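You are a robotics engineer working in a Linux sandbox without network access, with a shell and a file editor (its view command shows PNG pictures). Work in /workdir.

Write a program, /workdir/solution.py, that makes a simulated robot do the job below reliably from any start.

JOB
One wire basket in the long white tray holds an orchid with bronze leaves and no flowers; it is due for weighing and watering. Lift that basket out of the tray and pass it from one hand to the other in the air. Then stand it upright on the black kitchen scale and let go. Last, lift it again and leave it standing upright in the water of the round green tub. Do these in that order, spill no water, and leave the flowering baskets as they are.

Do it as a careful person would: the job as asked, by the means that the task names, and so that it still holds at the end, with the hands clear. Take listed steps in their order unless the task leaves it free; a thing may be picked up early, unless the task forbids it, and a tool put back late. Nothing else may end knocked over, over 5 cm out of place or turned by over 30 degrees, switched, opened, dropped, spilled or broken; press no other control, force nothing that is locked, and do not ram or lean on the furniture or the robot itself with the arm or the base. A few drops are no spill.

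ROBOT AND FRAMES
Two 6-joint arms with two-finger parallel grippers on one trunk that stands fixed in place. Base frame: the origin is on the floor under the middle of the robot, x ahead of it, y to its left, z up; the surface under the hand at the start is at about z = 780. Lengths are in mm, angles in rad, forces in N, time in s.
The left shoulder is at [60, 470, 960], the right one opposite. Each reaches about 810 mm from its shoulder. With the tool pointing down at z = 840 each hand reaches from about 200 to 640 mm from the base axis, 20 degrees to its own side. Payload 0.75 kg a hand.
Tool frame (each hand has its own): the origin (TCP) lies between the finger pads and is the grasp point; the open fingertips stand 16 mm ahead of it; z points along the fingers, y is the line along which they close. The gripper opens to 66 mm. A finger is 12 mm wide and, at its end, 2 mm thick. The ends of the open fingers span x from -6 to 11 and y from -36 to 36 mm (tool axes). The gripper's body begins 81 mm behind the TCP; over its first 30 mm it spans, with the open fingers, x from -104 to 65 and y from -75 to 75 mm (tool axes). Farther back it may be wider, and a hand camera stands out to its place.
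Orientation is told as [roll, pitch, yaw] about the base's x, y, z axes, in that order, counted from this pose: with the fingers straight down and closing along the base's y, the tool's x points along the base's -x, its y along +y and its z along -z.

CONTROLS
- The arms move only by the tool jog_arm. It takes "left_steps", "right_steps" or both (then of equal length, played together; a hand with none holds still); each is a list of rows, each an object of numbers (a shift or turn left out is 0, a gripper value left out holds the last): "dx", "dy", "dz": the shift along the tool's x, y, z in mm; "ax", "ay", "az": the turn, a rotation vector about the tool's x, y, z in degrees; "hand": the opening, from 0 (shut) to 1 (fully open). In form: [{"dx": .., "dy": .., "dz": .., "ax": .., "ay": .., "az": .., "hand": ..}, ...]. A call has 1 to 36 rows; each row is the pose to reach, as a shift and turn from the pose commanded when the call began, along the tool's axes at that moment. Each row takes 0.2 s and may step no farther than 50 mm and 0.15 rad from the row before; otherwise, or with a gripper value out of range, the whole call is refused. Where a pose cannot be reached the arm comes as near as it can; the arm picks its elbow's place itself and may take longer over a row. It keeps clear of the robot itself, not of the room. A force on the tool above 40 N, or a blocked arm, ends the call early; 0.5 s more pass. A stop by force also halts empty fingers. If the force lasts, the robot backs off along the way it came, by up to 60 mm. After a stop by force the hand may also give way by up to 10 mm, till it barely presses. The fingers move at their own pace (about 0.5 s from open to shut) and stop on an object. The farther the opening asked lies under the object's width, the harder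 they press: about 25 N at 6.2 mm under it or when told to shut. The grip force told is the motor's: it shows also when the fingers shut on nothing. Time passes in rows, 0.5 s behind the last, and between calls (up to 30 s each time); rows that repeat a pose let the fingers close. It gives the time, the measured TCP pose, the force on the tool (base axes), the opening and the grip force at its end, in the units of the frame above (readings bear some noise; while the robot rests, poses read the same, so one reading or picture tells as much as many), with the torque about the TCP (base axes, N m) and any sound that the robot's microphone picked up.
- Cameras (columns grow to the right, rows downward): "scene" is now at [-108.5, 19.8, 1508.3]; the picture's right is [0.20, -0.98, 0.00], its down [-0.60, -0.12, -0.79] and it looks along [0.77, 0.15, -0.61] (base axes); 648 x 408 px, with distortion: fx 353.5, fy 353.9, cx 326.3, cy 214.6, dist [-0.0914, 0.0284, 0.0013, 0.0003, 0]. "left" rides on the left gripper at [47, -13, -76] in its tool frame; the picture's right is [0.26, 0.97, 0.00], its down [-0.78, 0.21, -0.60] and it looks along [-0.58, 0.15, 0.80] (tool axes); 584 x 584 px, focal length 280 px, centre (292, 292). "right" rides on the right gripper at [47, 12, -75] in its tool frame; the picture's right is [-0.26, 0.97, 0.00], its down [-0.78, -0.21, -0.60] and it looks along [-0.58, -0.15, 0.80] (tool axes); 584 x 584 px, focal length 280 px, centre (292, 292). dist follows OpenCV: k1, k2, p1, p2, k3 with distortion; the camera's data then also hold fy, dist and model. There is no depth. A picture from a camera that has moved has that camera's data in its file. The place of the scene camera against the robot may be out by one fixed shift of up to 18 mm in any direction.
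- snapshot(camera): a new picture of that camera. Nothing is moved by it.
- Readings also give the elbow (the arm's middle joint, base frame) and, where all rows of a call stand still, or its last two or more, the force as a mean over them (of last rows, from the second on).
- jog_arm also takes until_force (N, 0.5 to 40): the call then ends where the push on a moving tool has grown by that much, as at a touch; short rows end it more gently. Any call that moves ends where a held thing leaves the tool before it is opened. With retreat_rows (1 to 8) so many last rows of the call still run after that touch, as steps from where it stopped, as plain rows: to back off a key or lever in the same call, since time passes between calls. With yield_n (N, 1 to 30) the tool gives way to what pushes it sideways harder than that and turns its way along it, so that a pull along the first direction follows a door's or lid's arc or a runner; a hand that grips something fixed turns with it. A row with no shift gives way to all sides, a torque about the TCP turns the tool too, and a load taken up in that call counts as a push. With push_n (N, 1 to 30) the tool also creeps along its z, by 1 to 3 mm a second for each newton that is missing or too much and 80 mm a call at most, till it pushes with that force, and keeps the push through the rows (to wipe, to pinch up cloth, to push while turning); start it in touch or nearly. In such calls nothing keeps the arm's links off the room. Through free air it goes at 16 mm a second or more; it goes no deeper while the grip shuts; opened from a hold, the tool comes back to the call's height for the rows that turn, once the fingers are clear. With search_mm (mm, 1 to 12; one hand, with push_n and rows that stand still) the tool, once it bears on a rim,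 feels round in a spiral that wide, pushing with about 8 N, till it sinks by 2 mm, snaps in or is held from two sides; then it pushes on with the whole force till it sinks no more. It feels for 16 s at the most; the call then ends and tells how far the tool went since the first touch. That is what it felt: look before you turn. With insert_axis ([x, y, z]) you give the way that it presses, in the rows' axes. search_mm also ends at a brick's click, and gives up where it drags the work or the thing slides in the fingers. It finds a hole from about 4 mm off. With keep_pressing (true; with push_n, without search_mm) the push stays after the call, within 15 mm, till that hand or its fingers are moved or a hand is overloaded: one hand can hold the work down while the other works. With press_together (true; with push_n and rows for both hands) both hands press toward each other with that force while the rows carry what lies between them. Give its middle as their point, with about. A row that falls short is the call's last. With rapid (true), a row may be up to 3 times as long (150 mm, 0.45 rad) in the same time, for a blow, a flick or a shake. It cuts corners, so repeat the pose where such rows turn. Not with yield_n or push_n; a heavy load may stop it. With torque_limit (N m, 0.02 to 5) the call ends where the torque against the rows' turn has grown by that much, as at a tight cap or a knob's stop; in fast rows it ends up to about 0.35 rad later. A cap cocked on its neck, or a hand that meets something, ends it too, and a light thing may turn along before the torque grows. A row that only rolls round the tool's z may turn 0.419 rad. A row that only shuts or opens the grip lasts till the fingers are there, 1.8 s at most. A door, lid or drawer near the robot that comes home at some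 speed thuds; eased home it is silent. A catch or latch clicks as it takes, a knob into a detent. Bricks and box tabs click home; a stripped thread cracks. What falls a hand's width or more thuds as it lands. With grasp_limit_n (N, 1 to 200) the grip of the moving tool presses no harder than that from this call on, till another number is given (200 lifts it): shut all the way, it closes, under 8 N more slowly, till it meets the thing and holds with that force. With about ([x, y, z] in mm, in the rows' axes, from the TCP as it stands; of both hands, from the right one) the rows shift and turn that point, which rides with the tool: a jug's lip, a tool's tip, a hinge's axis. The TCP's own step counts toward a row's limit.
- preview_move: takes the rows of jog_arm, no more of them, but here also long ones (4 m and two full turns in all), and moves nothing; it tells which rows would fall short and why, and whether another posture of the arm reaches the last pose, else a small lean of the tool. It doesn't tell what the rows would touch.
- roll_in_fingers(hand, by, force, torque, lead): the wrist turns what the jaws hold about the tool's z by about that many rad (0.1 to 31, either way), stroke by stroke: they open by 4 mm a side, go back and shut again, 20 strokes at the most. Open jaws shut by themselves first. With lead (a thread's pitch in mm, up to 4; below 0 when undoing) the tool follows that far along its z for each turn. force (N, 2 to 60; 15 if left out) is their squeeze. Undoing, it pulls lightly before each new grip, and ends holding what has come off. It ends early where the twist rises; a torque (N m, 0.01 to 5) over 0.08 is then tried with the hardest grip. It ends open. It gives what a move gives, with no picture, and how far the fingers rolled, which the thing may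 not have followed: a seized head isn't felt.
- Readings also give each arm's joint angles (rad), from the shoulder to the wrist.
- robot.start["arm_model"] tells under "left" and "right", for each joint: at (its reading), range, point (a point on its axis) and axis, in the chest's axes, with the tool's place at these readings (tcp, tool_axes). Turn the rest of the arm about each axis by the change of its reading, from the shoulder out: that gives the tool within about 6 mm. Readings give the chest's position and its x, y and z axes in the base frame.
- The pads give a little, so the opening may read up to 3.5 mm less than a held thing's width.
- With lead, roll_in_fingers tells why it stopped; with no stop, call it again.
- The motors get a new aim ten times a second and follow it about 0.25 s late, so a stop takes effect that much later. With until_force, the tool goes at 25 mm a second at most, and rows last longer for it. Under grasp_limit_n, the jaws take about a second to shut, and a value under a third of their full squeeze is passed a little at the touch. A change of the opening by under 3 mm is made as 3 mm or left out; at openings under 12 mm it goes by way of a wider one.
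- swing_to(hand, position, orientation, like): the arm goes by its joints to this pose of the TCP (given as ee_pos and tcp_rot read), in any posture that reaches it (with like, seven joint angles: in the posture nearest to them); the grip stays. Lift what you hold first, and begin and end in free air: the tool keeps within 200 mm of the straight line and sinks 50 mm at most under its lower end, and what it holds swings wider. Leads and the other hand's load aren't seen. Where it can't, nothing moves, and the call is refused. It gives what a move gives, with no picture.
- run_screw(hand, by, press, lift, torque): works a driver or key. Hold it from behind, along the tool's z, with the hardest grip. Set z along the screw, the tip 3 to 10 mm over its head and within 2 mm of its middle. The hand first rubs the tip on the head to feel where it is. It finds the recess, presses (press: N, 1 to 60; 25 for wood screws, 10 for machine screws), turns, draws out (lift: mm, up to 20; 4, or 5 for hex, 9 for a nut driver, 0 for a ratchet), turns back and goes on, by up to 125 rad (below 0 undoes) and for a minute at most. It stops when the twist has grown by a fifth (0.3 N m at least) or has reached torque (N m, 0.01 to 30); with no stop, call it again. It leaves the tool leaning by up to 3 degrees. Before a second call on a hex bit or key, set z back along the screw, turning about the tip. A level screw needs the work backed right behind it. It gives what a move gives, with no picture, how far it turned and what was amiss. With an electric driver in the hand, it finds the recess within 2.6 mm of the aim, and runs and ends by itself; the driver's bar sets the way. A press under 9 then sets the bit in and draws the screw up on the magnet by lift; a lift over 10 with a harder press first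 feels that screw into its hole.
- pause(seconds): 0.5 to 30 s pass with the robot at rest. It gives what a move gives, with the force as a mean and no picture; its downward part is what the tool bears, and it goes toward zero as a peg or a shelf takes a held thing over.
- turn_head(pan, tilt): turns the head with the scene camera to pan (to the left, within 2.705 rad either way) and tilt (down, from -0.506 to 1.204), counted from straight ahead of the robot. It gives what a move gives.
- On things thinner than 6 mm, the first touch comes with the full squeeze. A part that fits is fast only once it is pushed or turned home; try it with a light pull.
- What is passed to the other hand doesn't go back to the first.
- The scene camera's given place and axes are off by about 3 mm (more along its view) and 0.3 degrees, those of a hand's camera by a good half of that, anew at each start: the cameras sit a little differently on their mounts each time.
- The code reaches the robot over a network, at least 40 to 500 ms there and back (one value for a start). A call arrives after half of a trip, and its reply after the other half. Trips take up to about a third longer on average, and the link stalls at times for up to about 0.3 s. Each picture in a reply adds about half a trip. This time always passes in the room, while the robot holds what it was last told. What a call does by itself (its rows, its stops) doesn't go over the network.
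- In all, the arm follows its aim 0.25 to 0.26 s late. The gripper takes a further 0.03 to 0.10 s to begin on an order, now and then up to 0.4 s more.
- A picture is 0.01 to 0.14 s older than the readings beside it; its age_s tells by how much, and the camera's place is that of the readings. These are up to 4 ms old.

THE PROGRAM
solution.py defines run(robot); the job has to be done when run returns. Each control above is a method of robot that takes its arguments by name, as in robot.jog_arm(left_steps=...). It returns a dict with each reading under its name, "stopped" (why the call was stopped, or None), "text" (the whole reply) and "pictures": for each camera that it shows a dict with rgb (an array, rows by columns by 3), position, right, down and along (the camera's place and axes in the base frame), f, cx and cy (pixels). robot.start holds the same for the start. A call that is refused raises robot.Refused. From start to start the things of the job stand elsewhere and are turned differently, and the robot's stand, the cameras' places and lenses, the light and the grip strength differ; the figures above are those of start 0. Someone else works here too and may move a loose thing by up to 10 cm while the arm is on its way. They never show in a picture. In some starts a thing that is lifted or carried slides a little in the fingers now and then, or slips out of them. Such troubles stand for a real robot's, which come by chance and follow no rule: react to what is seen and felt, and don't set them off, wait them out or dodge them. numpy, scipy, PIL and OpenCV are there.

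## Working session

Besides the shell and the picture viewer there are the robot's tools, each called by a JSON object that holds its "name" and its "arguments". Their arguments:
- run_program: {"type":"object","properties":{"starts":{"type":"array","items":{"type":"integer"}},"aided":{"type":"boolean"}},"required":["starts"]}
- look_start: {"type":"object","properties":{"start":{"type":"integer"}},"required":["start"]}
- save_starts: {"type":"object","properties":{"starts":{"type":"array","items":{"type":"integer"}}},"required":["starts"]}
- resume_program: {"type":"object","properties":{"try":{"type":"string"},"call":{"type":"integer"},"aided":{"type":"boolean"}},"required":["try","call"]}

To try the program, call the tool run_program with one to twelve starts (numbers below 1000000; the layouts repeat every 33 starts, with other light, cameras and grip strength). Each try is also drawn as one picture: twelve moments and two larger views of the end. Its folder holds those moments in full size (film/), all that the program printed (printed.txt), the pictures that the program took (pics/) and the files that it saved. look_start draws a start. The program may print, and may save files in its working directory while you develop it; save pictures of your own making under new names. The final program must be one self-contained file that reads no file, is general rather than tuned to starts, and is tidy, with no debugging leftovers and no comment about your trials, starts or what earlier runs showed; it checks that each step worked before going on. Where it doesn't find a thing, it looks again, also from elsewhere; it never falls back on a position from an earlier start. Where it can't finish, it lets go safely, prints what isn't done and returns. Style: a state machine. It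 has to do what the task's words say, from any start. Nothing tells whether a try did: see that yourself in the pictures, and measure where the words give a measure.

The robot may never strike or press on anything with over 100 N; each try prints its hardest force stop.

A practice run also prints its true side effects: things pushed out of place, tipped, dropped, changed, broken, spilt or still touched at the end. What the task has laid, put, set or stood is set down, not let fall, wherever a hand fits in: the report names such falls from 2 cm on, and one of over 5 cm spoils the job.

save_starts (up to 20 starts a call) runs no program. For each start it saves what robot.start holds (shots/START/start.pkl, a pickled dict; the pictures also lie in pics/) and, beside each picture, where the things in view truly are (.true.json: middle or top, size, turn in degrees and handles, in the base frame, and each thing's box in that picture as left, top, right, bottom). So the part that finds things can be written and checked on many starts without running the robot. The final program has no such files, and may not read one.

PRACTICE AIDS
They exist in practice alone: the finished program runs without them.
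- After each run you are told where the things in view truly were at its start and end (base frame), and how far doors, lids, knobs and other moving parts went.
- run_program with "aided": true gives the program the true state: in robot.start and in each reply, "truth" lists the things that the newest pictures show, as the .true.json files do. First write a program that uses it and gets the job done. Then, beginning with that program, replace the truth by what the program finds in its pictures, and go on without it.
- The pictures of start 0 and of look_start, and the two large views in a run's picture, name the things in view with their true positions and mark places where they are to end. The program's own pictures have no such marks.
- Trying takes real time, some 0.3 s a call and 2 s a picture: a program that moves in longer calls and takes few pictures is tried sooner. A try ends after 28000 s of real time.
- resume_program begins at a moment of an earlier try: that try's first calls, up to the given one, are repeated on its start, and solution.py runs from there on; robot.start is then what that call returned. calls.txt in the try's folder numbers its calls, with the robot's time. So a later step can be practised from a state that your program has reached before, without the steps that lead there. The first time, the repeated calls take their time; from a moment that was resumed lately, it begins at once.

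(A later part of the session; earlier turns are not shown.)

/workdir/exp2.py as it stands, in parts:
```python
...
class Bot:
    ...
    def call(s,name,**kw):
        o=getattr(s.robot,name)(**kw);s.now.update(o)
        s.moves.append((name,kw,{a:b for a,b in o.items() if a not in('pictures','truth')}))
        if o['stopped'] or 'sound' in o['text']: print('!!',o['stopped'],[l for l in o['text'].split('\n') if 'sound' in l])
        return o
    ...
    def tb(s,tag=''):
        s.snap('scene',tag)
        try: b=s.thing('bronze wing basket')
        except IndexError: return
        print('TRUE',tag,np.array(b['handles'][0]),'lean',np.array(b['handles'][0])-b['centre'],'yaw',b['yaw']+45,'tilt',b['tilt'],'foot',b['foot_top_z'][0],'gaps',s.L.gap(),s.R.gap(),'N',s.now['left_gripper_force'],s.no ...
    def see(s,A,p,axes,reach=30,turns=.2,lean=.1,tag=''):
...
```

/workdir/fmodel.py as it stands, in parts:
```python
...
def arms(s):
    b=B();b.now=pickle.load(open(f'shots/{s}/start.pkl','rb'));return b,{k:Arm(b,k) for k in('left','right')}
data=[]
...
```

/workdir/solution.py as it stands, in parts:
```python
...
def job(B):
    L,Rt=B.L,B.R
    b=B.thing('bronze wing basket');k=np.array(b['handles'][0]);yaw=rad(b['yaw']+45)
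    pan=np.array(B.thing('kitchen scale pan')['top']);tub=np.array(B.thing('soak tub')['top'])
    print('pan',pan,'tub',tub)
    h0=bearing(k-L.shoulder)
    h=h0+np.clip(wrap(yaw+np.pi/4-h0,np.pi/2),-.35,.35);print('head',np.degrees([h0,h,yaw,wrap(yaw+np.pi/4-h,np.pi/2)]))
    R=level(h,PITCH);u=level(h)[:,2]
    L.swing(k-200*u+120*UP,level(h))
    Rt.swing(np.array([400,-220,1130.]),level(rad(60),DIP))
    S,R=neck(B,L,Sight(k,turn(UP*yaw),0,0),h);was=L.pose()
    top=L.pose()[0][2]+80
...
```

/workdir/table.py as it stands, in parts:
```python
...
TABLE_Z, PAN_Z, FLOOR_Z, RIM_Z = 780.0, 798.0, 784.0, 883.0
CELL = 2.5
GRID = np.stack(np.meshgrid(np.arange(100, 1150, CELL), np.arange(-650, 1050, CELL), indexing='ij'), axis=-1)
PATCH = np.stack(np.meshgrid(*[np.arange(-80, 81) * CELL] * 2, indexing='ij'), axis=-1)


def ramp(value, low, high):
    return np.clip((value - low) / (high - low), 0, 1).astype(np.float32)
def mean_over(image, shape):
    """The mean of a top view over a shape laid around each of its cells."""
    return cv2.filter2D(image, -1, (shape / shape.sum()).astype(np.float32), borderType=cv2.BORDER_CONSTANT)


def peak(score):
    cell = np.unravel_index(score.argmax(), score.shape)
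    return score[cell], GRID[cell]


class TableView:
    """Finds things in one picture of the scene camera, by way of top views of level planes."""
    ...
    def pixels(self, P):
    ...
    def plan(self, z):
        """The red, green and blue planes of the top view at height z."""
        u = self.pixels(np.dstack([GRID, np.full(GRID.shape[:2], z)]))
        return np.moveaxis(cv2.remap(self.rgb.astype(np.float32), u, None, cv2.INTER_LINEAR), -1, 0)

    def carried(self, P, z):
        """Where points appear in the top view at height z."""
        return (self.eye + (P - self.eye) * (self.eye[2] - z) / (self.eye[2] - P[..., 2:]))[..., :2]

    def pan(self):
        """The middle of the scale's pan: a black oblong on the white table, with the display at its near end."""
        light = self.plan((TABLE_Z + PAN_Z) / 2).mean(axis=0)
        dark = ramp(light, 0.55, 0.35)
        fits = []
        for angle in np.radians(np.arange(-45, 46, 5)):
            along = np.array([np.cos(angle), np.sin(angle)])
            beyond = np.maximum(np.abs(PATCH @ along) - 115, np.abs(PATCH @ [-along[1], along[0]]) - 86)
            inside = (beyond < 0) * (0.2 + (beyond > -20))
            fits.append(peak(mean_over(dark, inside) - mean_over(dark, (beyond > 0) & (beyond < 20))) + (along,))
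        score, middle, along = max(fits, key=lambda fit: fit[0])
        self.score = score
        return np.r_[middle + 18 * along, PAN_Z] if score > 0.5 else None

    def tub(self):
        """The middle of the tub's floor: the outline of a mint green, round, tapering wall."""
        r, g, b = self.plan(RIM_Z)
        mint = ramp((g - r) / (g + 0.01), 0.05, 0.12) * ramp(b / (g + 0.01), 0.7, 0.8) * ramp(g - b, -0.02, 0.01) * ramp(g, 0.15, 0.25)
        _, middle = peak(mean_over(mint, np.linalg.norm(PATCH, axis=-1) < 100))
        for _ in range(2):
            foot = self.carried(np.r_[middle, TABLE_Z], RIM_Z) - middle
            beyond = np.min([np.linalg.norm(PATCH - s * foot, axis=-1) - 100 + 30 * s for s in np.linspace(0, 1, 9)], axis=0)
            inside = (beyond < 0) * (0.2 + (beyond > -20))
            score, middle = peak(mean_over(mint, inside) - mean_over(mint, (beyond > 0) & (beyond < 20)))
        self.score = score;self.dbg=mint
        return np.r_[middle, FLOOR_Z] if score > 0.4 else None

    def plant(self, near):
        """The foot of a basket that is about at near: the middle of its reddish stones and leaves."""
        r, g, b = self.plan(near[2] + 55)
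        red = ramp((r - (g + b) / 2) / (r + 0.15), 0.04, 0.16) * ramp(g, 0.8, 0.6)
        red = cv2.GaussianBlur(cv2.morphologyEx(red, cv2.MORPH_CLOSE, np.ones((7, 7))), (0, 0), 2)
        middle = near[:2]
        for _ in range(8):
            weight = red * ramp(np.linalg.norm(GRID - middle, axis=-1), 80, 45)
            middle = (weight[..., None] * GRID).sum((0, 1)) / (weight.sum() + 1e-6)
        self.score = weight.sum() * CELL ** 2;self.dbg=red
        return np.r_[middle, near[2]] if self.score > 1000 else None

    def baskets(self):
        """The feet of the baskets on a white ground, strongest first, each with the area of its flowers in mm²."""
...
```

View /workdir/v/a.png

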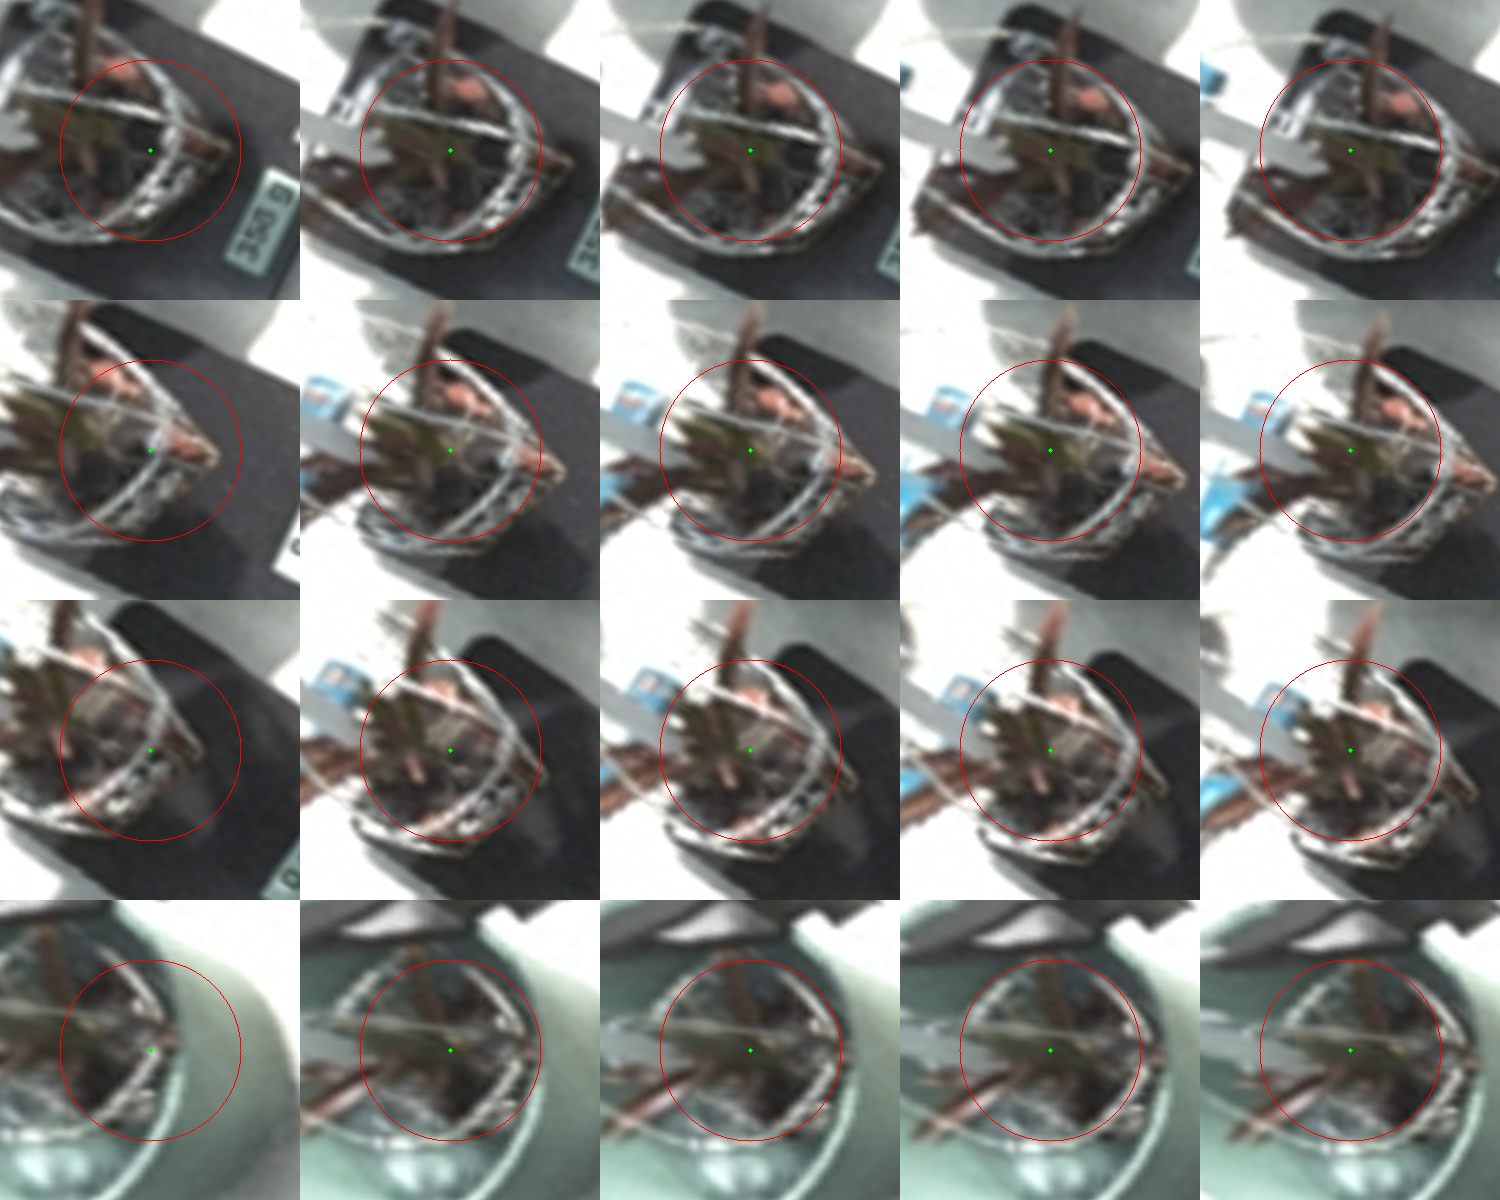

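```bash
cd /workdir; python3 - <<'E'
s=open('table.py').read()
a=s.index('    def pan(self):')
s=s[:a]+'''    def pan(self):
        """The middle of the scale's pan: a black oblong on the white table, with the display at its near end."""
        dark = ramp(self.plan((TABLE_Z + PAN_Z) / 2).mean(axis=0), 0.55, 0.35)
        fits = []
        for angle in np.radians(np.arange(-45, 46, 5)):
            along = np.array([np.cos(angle), np.sin(angle)])
            beyond = np.maximum(np.abs(PATCH @ along) - 115, np.abs(PATCH @ [-along[1], along[0]]) - 86)
            fits.append(peak(outlined(dark, beyond)) + (along,))
        score, middle, along = max(fits, key=lambda fit: fit[0])
        self.score = score #dev
        return np.r_[middle + 18 * along, PAN_Z] if score > 0.45 else None

    def tub(self):
        """The middle of the tub's floor: the outline of a mint green, tapering wall, which dark things may hide."""
        r, g, b = self.plan(RIM_Z)
        mint = ramp((g - r) / (g + 0.01), 0.04, 0.1) * ramp(b / (g + 0.01), 0.7, 0.8) * ramp(g - b, -0.02, 0.01) * ramp(g, 0.15, 0.25)
        hidden = (1 - mint) * ramp(g, 0.5, 0.4)
        share, middle = peak(mean_over(mint, RADIUS < 100))
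        near = np.linalg.norm(GRID - middle, axis=-1) < 100
        for _ in range(2):
            foot = self.carried(np.r_[middle, TABLE_Z], RIM_Z) - middle
            beyond = np.min([np.linalg.norm(PATCH - s * foot, axis=-1) - 100 + 30 * s for s in np.linspace(0, 1, 9)], axis=0)
            score, middle = peak(near * outlined(mint + 0.5 * hidden, beyond))
        self.score = score, share #dev
        return np.r_[middle, FLOOR_Z] if score > 0.35 and share > 0.25 else None

    def rim(self, foot, yaw):
        """Where the foot of an upright basket is that stands about at foot, by the white wire of its rim."""
        light = np.log(self.plan(foot[2] + 70).min(axis=0) + 0.1)
        wires = ramp(cv2.morphologyEx(light, cv2.MORPH_TOPHAT, (RADIUS[77:-77, 77:-77] < 8).astype(np.uint8)), 0.05, 0.5)
        off = np.abs(RADIUS - 55 - 5 * np.cos(4 * (np.arctan2(PATCH[..., 1], PATCH[..., 0]) - yaw)))
        score = mean_over(wires, off < 2.5) - mean_over(wires, (off > 5) & (off < 12))
        score, middle = peak(score * (np.linalg.norm(GRID - foot[:2], axis=-1) < 40))
        self.score = score #dev
        return np.r_[middle, foot[2]] if score > 0.15 else None

    def baskets(self):
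        """Feet of the baskets on a white ground, strongest first: brown patches with white all round them."""
        r, g, b = self.plan(FLOOR_Z + 45)
        ground = cv2.morphologyEx(cv2.blur(g, (5, 5)), cv2.MORPH_CLOSE, (RADIUS[45:-45, 45:-45] < 85).astype(np.uint8))
        brown = ramp(g / (ground + 0.01), 0.65, 0.35) * ramp(ground, 0.45, 0.6) * ramp((r - b) / (r + 0.1), -0.02, 0.1)
        score = mean_over(brown * ramp(r - g, -0.02, 0.01), RADIUS < 45)
        feet = []
        self.dbg = score.copy(); self.scores = [] #dev
        while score.max() > 0.15:
            self.scores.append(score.max()) #dev
            feet.append(np.r_[peak(score)[1], FLOOR_Z])
            top = self.carried(feet[-1] + 130 * UP, FLOOR_Z + 45)
            for point in np.linspace(feet[-1][:2], top, 4):
                score[np.linalg.norm(GRID - point, axis=-1) < 90] = 0
        return feet

    def bloom_distance(self, foot):
        """How far from the upright axis over this foot the nearest pink or red flowers show, in mm."""
        r, g, b = np.moveaxis(self.rgb, -1, 0)
        petals = np.argwhere((r - g > 0.2) & (r > 1.45 * g) & (b > 0.93 * g))[:, ::-1]
        size = np.linalg.norm(foot - self.eye) / self.pic['f']
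        stem = self.pixels(foot + np.outer(np.arange(40, 260, 10), UP))
        apart = np.sort(np.linalg.norm(stem[:, None] - petals, axis=-1).min(axis=0)) * size
        enough = int(120 / size ** 2)
        return apart[enough] if len(apart) > enough else np.inf
'''
s=s.replace('''def peak(score):''','''def outlined(image, beyond):
    """How well a top view fills a shape up to its edge and no farther; beyond is the distance out from that edge."""
    return mean_over(image, (beyond < 0) * (0.2 + (beyond > -20))) - mean_over(image, (beyond > 0) & (beyond < 20))


def peak(score):''').replace('''indexing='ij'), axis=-1)


def ramp''','''indexing='ij'), axis=-1)
RADIUS = np.linalg.norm(PATCH, axis=-1)


def ramp''')
open('table.py','w').write(s)
E
cat > ttest.py <<'E'
from table import *
import pickle,json,time
np.set_printoptions(precision=0,suppress=True,linewidth=200)
I=lambda v:None if v is None else tuple(int(round(x)) for x in v[:2])
for s in range(20):
    d=pickle.load(open(f'shots/{s}/start.pkl','rb'));T=json.load(open(f'shots/{s}/pics/000_scene.true.json'));T=T['things']
    T={t['name']:t for t in T};V=TableView(d['pictures']['scene']);t0=time.time()
    pan=V.pan();s1=V.score;tub=V.tub();s2=V.score;B=V.baskets()
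    c=np.array(T['bronze wing basket']['centre'][:2]);tp=np.array(T['kitchen scale pan']['top']);tt=tp+[102,-220,-14]
    sh=(pan-tp)[:2]
    print(s,I(sh),'tub %.2f %.2f'%s2,tub is not None and I((tub-tt)[:2]-sh),' '.join('%s:%.0f:%.2f'%(str(I(b[:2]-c-sh)).replace(' ',''),V.bloom_distance(b),x) for b,x in zip(B,V.scores) if b[1]>-100),'%.1fs'%(time.time()-t0))
log,_=pickle.load(open('runs/010_start18/log.pkl','rb'))
for i in (4,10,21,27,28,34,36,38,40,45,48):
    l=log[i];V=TableView(l['pic']);b=[t for t in l['truth'] if t['name']=='bronze wing basket'][0];c=np.r_[b['centre'][:2],b['foot_top_z'][0]]
    t=V.tub();s2=V.score;f=V.rim(c+[10,10,0],np.radians(b['yaw']+45))
    print(i,l['tag'],I(t),'%.2f %.2f'%s2,'rim',f is not None and I(f-c),'%.2f'%V.score)
E
python3 ttest.py
```

```text
0 (5, 2) tub 0.22 0.33 False (-42,-11):342:0.74 (273,732):31:0.70 (-22,424):28:0.69 (220,354):66:0.62 (203,674):32:0.54 (143,606):47:0.50 (138,316):64:0.43 (216,802):22:0.42 (-310,-161):404:0.37 (-147,269):9:0.35 (-394,-244):496:0.30 (-110,399):49:0.28 (-400,-154):380:0.25 (-147,179):99:0.24 (113,-181):581:0.21 (-147,69):211:0.20 (-292,-18):241:0.19 (-260,-321):620:0.19 (-612,489):626:0.18 (-142,-54):342:0.17 (-140,-176):479:0.17 1.4s
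1 (2, 5) tub 0.53 0.74 (-5, -2) (-44,-10):360:0.83 (-91,398):27:0.74 (169,670):56:0.72 (82,585):58:0.64 (84,292):74:0.49 (-216,218):20:0.35 (-154,-350):667:0.31 (-176,360):39:0.31 (-374,-188):387:0.28 (44,-210):613:0.21 (-446,-272):475:0.20 (-354,-55):237:0.20 (-216,70):173:0.18 (-216,-92):350:0.18 (-194,-210):494:0.16 (-244,-355):640:0.16 (-464,-182):360:0.15 1.1s
2 (0, 0) tub 0.63 0.84 (-2, -2) (192,614):40:0.72 (142,236):66:0.69 (-104,299):21:0.64 (-16,2):228:0.63 (132,546):51:0.62 (59,199):58:0.46 (66,484):53:0.45 (-134,-456):674:0.42 (-188,269):41:0.36 (-224,134):14:0.33 (-381,-281):381:0.26 (36,-304):575:0.24 (-221,-434):620:0.20 (-366,-138):219:0.20 (-226,44):99:0.16 (-434,-361):472:0.16 (-224,-176):324:0.15 (-91,-48):254:0.15 1.1s
3 (5, 2) tub 0.48 0.53 (0, 0) (258,644):33:0.71 (-16,-6):262:0.68 (-49,326):29:0.66 (188,586):32:0.60 (186,259):61:0.48 (118,516):44:0.34 (104,222):61:0.28 (-174,-376):599:0.28 (-112,262):4:0.23 (191,704):21:0.21 (-324,-121):245:0.18 (81,-274):587:0.15 1.0s
4 (10, 10) tub 0.64 0.91 (-2, -5) (-44,-13):394:0.75 (208,682):66:0.73 (-56,407):26:0.71 (116,592):69:0.69 (191,340):89:0.63 (111,297):89:0.51 (-184,257):5:0.37 (-344,-180):420:0.28 (-134,-336):704:0.27 (-422,-263):501:0.27 (-184,167):86:0.25 (-339,-346):634:0.24 (-434,-173):385:0.24 (-186,-93):391:0.21 (-186,7):271:0.21 (-196,362):83:0.20 (-329,-46):256:0.20 (-179,-198):522:0.20 (74,-208):674:0.18 (361,702):185:0.16 (308,104):472:0.16 1.3s
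5 (5, 12) tub 0.49 0.77 (-5, -5) (-32,-6):348:0.72 (186,284):95:0.68 (-62,352):28:0.67 (201,624):312:0.66 (111,540):215:0.57 (106,242):92:0.45 (-349,-238):431:0.36 (-186,180):6:0.34 (-142,-380):703:0.31 (-149,327):62:0.28 (-396,-320):521:0.26 (-232,-388):669:0.22 (74,-260):692:0.21 (-329,-103):267:0.21 (-439,-240):410:0.18 (-189,-148):403:0.16 (-189,90):112:0.16 (-182,-258):540:0.16 (-486,-328):516:0.15 1.3s
6 (5, 15) tub 0.74 0.90 (2, -5) (190,612):63:0.72 (-66,334):33:0.64 (-6,-1):339:0.62 (172,264):93:0.60 (102,524):69:0.53 (92,222):96:0.45 (-126,266):4:0.39 (-200,159):7:0.32 (-150,-398):693:0.27 (-360,-261):423:0.26 (-433,-346):508:0.21 (-216,272):73:0.20 (-463,-261):395:0.19 (-346,-128):261:0.19 (-90,-31):311:0.18 (67,-278):681:0.16 (-203,69):107:0.16 (-196,-28):227:0.15 1.2s
7 (10, 12) tub 0.54 0.76 (-5, -2) (253,686):38:0.68 (246,353):63:0.63 (178,626):34:0.51 (-17,3):317:0.49 (6,426):33:0.47 (230,786):17:0.35 (163,316):58:0.33 (-280,-167):412:0.31 (-87,393):53:0.29 (-330,-244):507:0.24 (-262,-22):243:0.18 (-114,-324):656:0.18 (-117,256):38:0.18 (143,-182):579:0.17 1.2s
8 (5, 5) tub 0.65 0.90 (0, -5) (156,596):86:0.71 (-112,323):27:0.65 (-4,-7):339:0.63 (66,513):79:0.62 (133,256):90:0.60 (53,213):88:0.39 (-394,-270):441:0.38 (-234,153):6:0.32 (-187,-420):716:0.31 (-450,-347):523:0.29 (-200,298):66:0.23 (26,-290):686:0.23 (-90,-37):339:0.21 (-374,-127):267:0.19 (-484,-262):408:0.15 1.2s
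9 (2, -5) tub 0.59 0.88 (-2, -2) (320,684):44:0.72 (-2,-6):312:0.71 (258,618):54:0.62 (5,354):22:0.60 (255,294):78:0.56 (182,544):62:0.49 (172,256):73:0.33 (-115,198):10:0.26 (-272,-222):426:0.25 (-330,-304):518:0.22 (150,-244):638:0.21 (-82,331):56:0.21 (-255,-86):265:0.19 1.2s
10 (0, 8) tub 0.62 0.74 (-2, -5) (-75,351):29:0.57 (20,14):279:0.55 (160,624):42:0.49 (152,281):68:0.45 (-135,284):4:0.33 (-65,-16):279:0.28 (70,244):61:0.19 (45,-259):585:0.18 (92,564):40:0.17 (-355,-96):219:0.16 0.9s
11 (12, 2) tub 0.44 0.67 (-2, -5) (273,621):57:0.73 (-7,-4):303:0.69 (256,288):77:0.63 (16,361):35:0.62 (180,546):53:0.56 (176,246):82:0.42 (260,726):4:0.40 (-280,-234):431:0.35 (-100,-376):667:0.32 (-370,-316):512:0.32 (-47,296):4:0.31 (-117,198):6:0.30 (-370,-226):400:0.25 (143,-256):644:0.22 (-190,-384):644:0.20 (-260,-94):267:0.20 (-117,108):109:0.16 1.4s
12 (8, -2) tub 0.35 0.31 (-5, 15) (320,688):49:0.69 (255,318):70:0.64 (250,631):48:0.61 (-2,378):29:0.58 (178,576):43:0.57 (-8,-4):321:0.56 (260,756):16:0.35 (175,276):74:0.32 (-282,-202):429:0.29 (-375,-289):516:0.29 (-115,221):40:0.23 (-372,-199):403:0.22 (-268,-64):270:0.19 (142,-222):615:0.17 (-88,346):56:0.17 1.3s
13 (12, 10) tub 0.44 0.57 (-2, -5) (289,638):39:0.75 (-1,330):35:0.69 (-18,2):260:0.65 (226,572):53:0.57 (232,258):70:0.54 (149,220):70:0.42 (154,518):48:0.41 (-66,268):4:0.34 (-144,165):14:0.32 (116,-285):617:0.21 (-281,-120):271:0.21 (-104,-28):252:0.18 (-158,262):59:0.16 1.0s
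14 (10, 5) tub 0.55 0.79 (-2, -2) (-6,-6):397:0.67 (-38,407):26:0.66 (212,344):84:0.51 (134,594):199:0.44 (132,302):86:0.41 (-166,242):7:0.32 (-93,-28):365:0.30 (-200,-320):645:0.22 (97,-203):664:0.21 (-413,-263):496:0.20 (-300,-38):252:0.20 (-166,352):59:0.19 (-166,152):109:0.18 (-323,-168):404:0.18 (-413,-173):384:0.17 (-166,-90):391:0.16 1.1s
15 (8, 12) tub 0.56 0.76 (0, -8) (8,394):37:0.68 (-9,-9):369:0.57 (241,321):80:0.35 (-54,328):4:0.32 (158,284):84:0.27 (-272,-49):280:0.19 (128,-216):659:0.16 (-136,234):7:0.15 0.8s
16 (12, 10) tub 0.58 0.85 (0, -5) (-22,0):399:0.73 (211,340):220:0.72 (131,294):193:0.55 (-324,-186):438:0.46 (-164,234):4:0.44 (-379,-268):524:0.38 (-164,7):282:0.27 (-164,144):112:0.27 (-94,-388):726:0.25 (-164,-98):412:0.24 (-159,-206):545:0.23 (-414,-183):408:0.21 (318,134):505:0.20 (98,-210):702:0.20 (-304,-50):271:0.20 (-469,-276):519:0.19 1.2s
17 (12, 2) tub 0.51 0.68 (-2, -5) (-24,-14):353:0.75 (-4,396):26:0.68 (258,666):52:0.67 (243,332):77:0.57 (168,589):54:0.50 (-132,239):8:0.38 (160,294):72:0.38 (-130,-318):638:0.28 (-292,-181):416:0.23 (-137,344):61:0.22 (-384,-274):512:0.21 (-132,6):270:0.20 (-272,-48):263:0.20 (-132,149):109:0.20 (128,-211):632:0.19 (-130,-88):378:0.17 (-220,-328):620:0.17 (-384,-184):399:0.17 (-124,-204):510:0.15 1.1s
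18 (5, 2) tub 0.54 0.75 (-10, -2) (170,641):44:0.62 (126,264):73:0.52 (113,571):60:0.47 (-114,336):31:0.42 (-22,1):282:0.42 (38,521):37:0.31 (-224,-394):639:0.28 (-200,298):51:0.22 (46,221):68:0.22 (-404,-256):405:0.22 (16,-276):603:0.18 (-460,-334):486:0.18 (-390,-124):252:0.17 1.2s
19 (12, -2) tub 0.49 0.49 (5, -8) (277,637):34:0.76 (20,10):289:0.72 (-36,320):34:0.71 (207,580):35:0.63 (210,250):77:0.62 (130,504):51:0.57 (127,212):77:0.42 (-63,-28):287:0.37 (-176,-348):597:0.35 (-110,270):19:0.29 (-276,-326):539:0.27 (-168,157):14:0.26 (-420,-360):551:0.22 (-306,-128):282:0.21 (-326,-250):430:0.20 (102,-288):643:0.20 (312,537):173:0.17 (-416,-270):435:0.15 1.3s
4 shut (478, -148) 0.65 0.89 rim False 0.07
10 there (475, -150) 0.64 0.89 rim (6, 6) 0.35
21 left away (478, -148) 0.64 0.89 rim (2, 2) 0.31
27 let go (478, -148) 0.59 0.90 rim (-3, 0) 0.31
28 away (480, -148) 0.49 0.75 rim (-3, 0) 0.26
34 shut (478, -148) 0.40 0.62 rim (2, 0) 0.30
36 lifted None 0.27 0.44 rim (-12, 0) 0.16
38 over tub (475, -148) 0.51 0.61 rim False 0.12
40  (475, -148) 0.43 0.34 rim (-1, -2) 0.21
45  (472, -148) 0.40 0.34 rim (2, -6) 0.22
48 away (475, -150) 0.46 0.39 rim (-6, 2) 0.31
```

```bash
cd /workdir; cat > tview.py <<'E'
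from table import *
import pickle,json,sys
rows=[]
for s in map(int,sys.argv[1:]):
    d=pickle.load(open(f'shots/{s}/start.pkl','rb'));T=json.load(open(f'shots/{s}/pics/000_scene.true.json'))['things']
    T={t['name']:t for t in T};V=TableView(d['pictures']['scene']);B=V.baskets()
    c=np.array(T['bronze wing basket']['centre'][:2]);i,j=((c-GRID[0,0])/CELL).astype(int)
    r,g,b=V.plan(829.);im=np.dstack([b,g,r])*230
    m=np.dstack([ramp((r-g)/(r+.1),0,.3)*255]*3)
    col=[]
    for x in (im,m,np.dstack([V.dbg*255]*3)):
        x=cv2.resize(np.clip(x[i-60:i+60,j-50:j+50],0,255),None,fx=2.4,fy=2.4)[::-1,::-1].copy();cv2.circle(x,(120,144),3,(0,255,0),-1);col.append(x)
    rows.append(np.vstack(col))
cv2.imwrite('v/a.png',np.hstack(rows))
E
python3 tview.py 0 1 4 10 19 18
```

```text
[ WARN:0@5.120] global loadsave.cpp:1063 imwrite_ Unsupported depth image for selected encoder is fallbacked to CV_8U.
```

View /workdir/v/a.png

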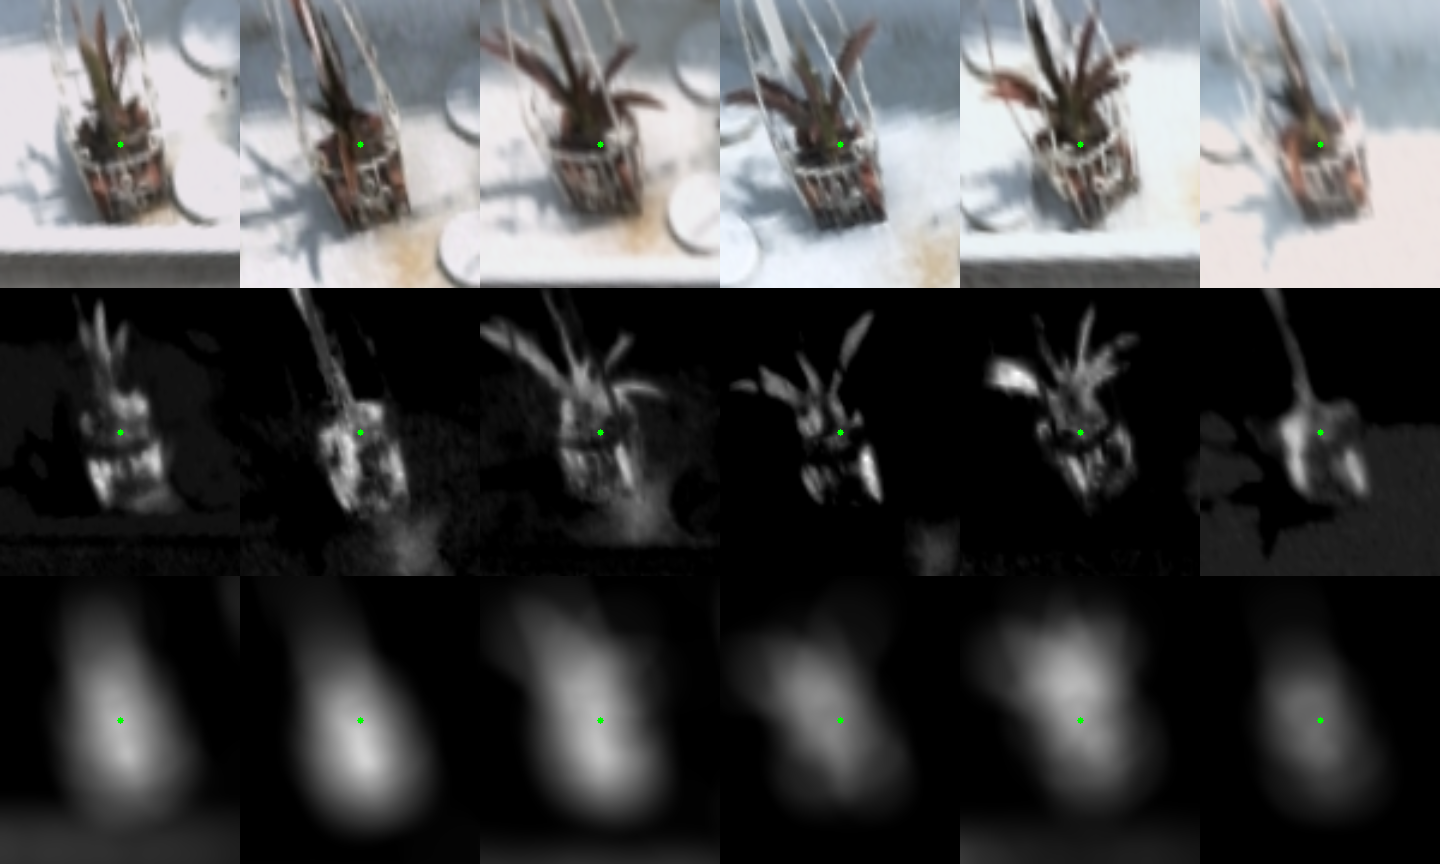

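```bash
cd /workdir; python3 - <<'E'
s=open('table.py').read()
a=s.index('    def baskets(self):')
s=s[:a]+'''    def baskets(self):
        """Feet of the baskets on a white ground, strongest first: brown patches with white all round them."""
        r, g, b = self.plan(FLOOR_Z + 30)
        ground = cv2.morphologyEx(cv2.blur(g, (5, 5)), cv2.MORPH_CLOSE, (RADIUS[45:-45, 45:-45] < 85).astype(np.uint8))
        brown = ramp(g / (ground + 0.01), 0.65, 0.35) * ramp(ground, 0.45, 0.6) * ramp((r - b) / (r + 0.1), -0.02, 0.1)
        brown *= ramp(r - g, -0.02, 0.01)
        score = mean_over(brown, RADIUS < 45)
        feet = []
        self.dbg = score.copy(); self.scores = [] #dev
        while score.max() > 0.3:
            self.scores.append(score.max()) #dev
            middle = peak(score)[1]
            rise = self.carried(np.r_[middle, FLOOR_Z + 60], FLOOR_Z + 30) - middle
            beyond = np.min([np.linalg.norm(PATCH - s * rise, axis=-1) - 40 for s in np.linspace(-1, 1, 7)], axis=0)
            front = (beyond > 0) & (beyond < 20) & (PATCH @ rise < 0)
            near = np.linalg.norm(GRID - middle, axis=-1) < 80
            foot = peak(near * (mean_over(brown, beyond < 0) - mean_over(brown, front)))[1]
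            feet.append(np.r_[foot, FLOOR_Z])
            for point in [middle, foot, foot + rise, foot + 2 * rise]:
                score[np.linalg.norm(GRID - point, axis=-1) < 90] = 0
        return feet

    def flowerless(self, foot):
        """Whether the space round a basket is all in view and shows no pink or red flowers."""
        r, g, b = np.moveaxis(self.rgb, -1, 0)
        petals = np.argwhere((r - g > 0.2) & (r > 1.45 * g) & (b > 0.93 * g))[:, ::-1]
        size = np.linalg.norm(foot - self.eye) / self.pic['f']
        stem = self.pixels(foot + np.outer(np.arange(40, 260, 10), UP))
        apart = np.linalg.norm(stem[:, None] - petals, axis=-1).min(axis=0) * size
        border = np.minimum(stem, r.shape[::-1] - stem).min() * size
        return border > 100 and (apart < 115).sum() * size ** 2 < 120
'''
open('table.py','w').write(s)
t=open('ttest.py').read()
t=t.replace("'%s:%.0f:%.2f'","'%s:%.2f'").replace("V.bloom_distance(b),x) for b,x in zip(B,V.scores) if b[1]>-100","x) for b,x in zip(B,V.scores) if V.flowerless(b)").replace("'tub %.2f %.2f'%s2,tub is not None and I((tub-tt)[:2]-sh),","")
t=t[:t.index('log,_')]
open('ttest2.py','w').write(t)
E
python3 ttest2.py
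```

```text
0 (5, 2) (-7,-4):0.74 (-114,-341):0.44 (-372,-156):0.38 (-90,-598):0.34 (-420,-248):0.31 1.2s
1 (2, 5) (-11,0):0.84 (-178,-535):0.39 (-166,-355):0.32 1.0s
2 (0, 0) (-16,4):0.64 (-134,-628):0.46 (-156,-448):0.43 1.0s
3 (5, 2) (6,2):0.70 0.8s
4 (10, 10) (-9,0):0.76 (-86,-516):0.34 0.9s
5 (5, 12) (-4,7):0.72 (-399,-263):0.38 (-174,-388):0.31 0.9s
6 (5, 15) (7,12):0.62 (-203,-888):0.32 0.9s
7 (10, 12) (-47,-347):0.55 (8,0):0.50 (118,-467):0.48 (-40,-520):0.46 (20,-817):0.36 (-320,-164):0.31 1.0s
8 (5, 5) (10,0):0.64 (-417,-260):0.38 (-294,-940):0.33 (-167,-432):0.32 (-597,-934):0.31 1.1s
9 (2, -5) (15,6):0.73 (-22,-589):0.38 (-465,-864):0.31 0.9s
10 (0, 8) (8,8):0.56 0.7s
11 (12, 2) (18,4):0.70 (-502,-792):0.57 (-344,-229):0.37 (-122,-379):0.33 (-392,-322):0.33 1.1s
12 (8, -2) (32,6):0.57 (-538,-759):0.49 (-38,-536):0.38 (-248,-552):0.37 0.9s
13 (12, 10) (-6,2):0.65 (-524,-805):0.50 1.0s
14 (10, 5) (-3,2):0.68 (-206,-850):0.31 0.9s
15 (8, 12) (-4,-16):0.58 (-512,-776):0.35 0.7s
16 (12, 10) (-16,2):0.73 (-72,-553):0.65 (-349,-178):0.48 (-399,-273):0.40 0.9s
17 (12, 2) (8,-6):0.76 0.9s
18 (5, 2) (3,8):0.43 (-54,-764):0.32 0.8s
19 (12, -2) (4,0):0.73 (-538,-808):0.48 (-206,-368):0.35 0.9s
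```

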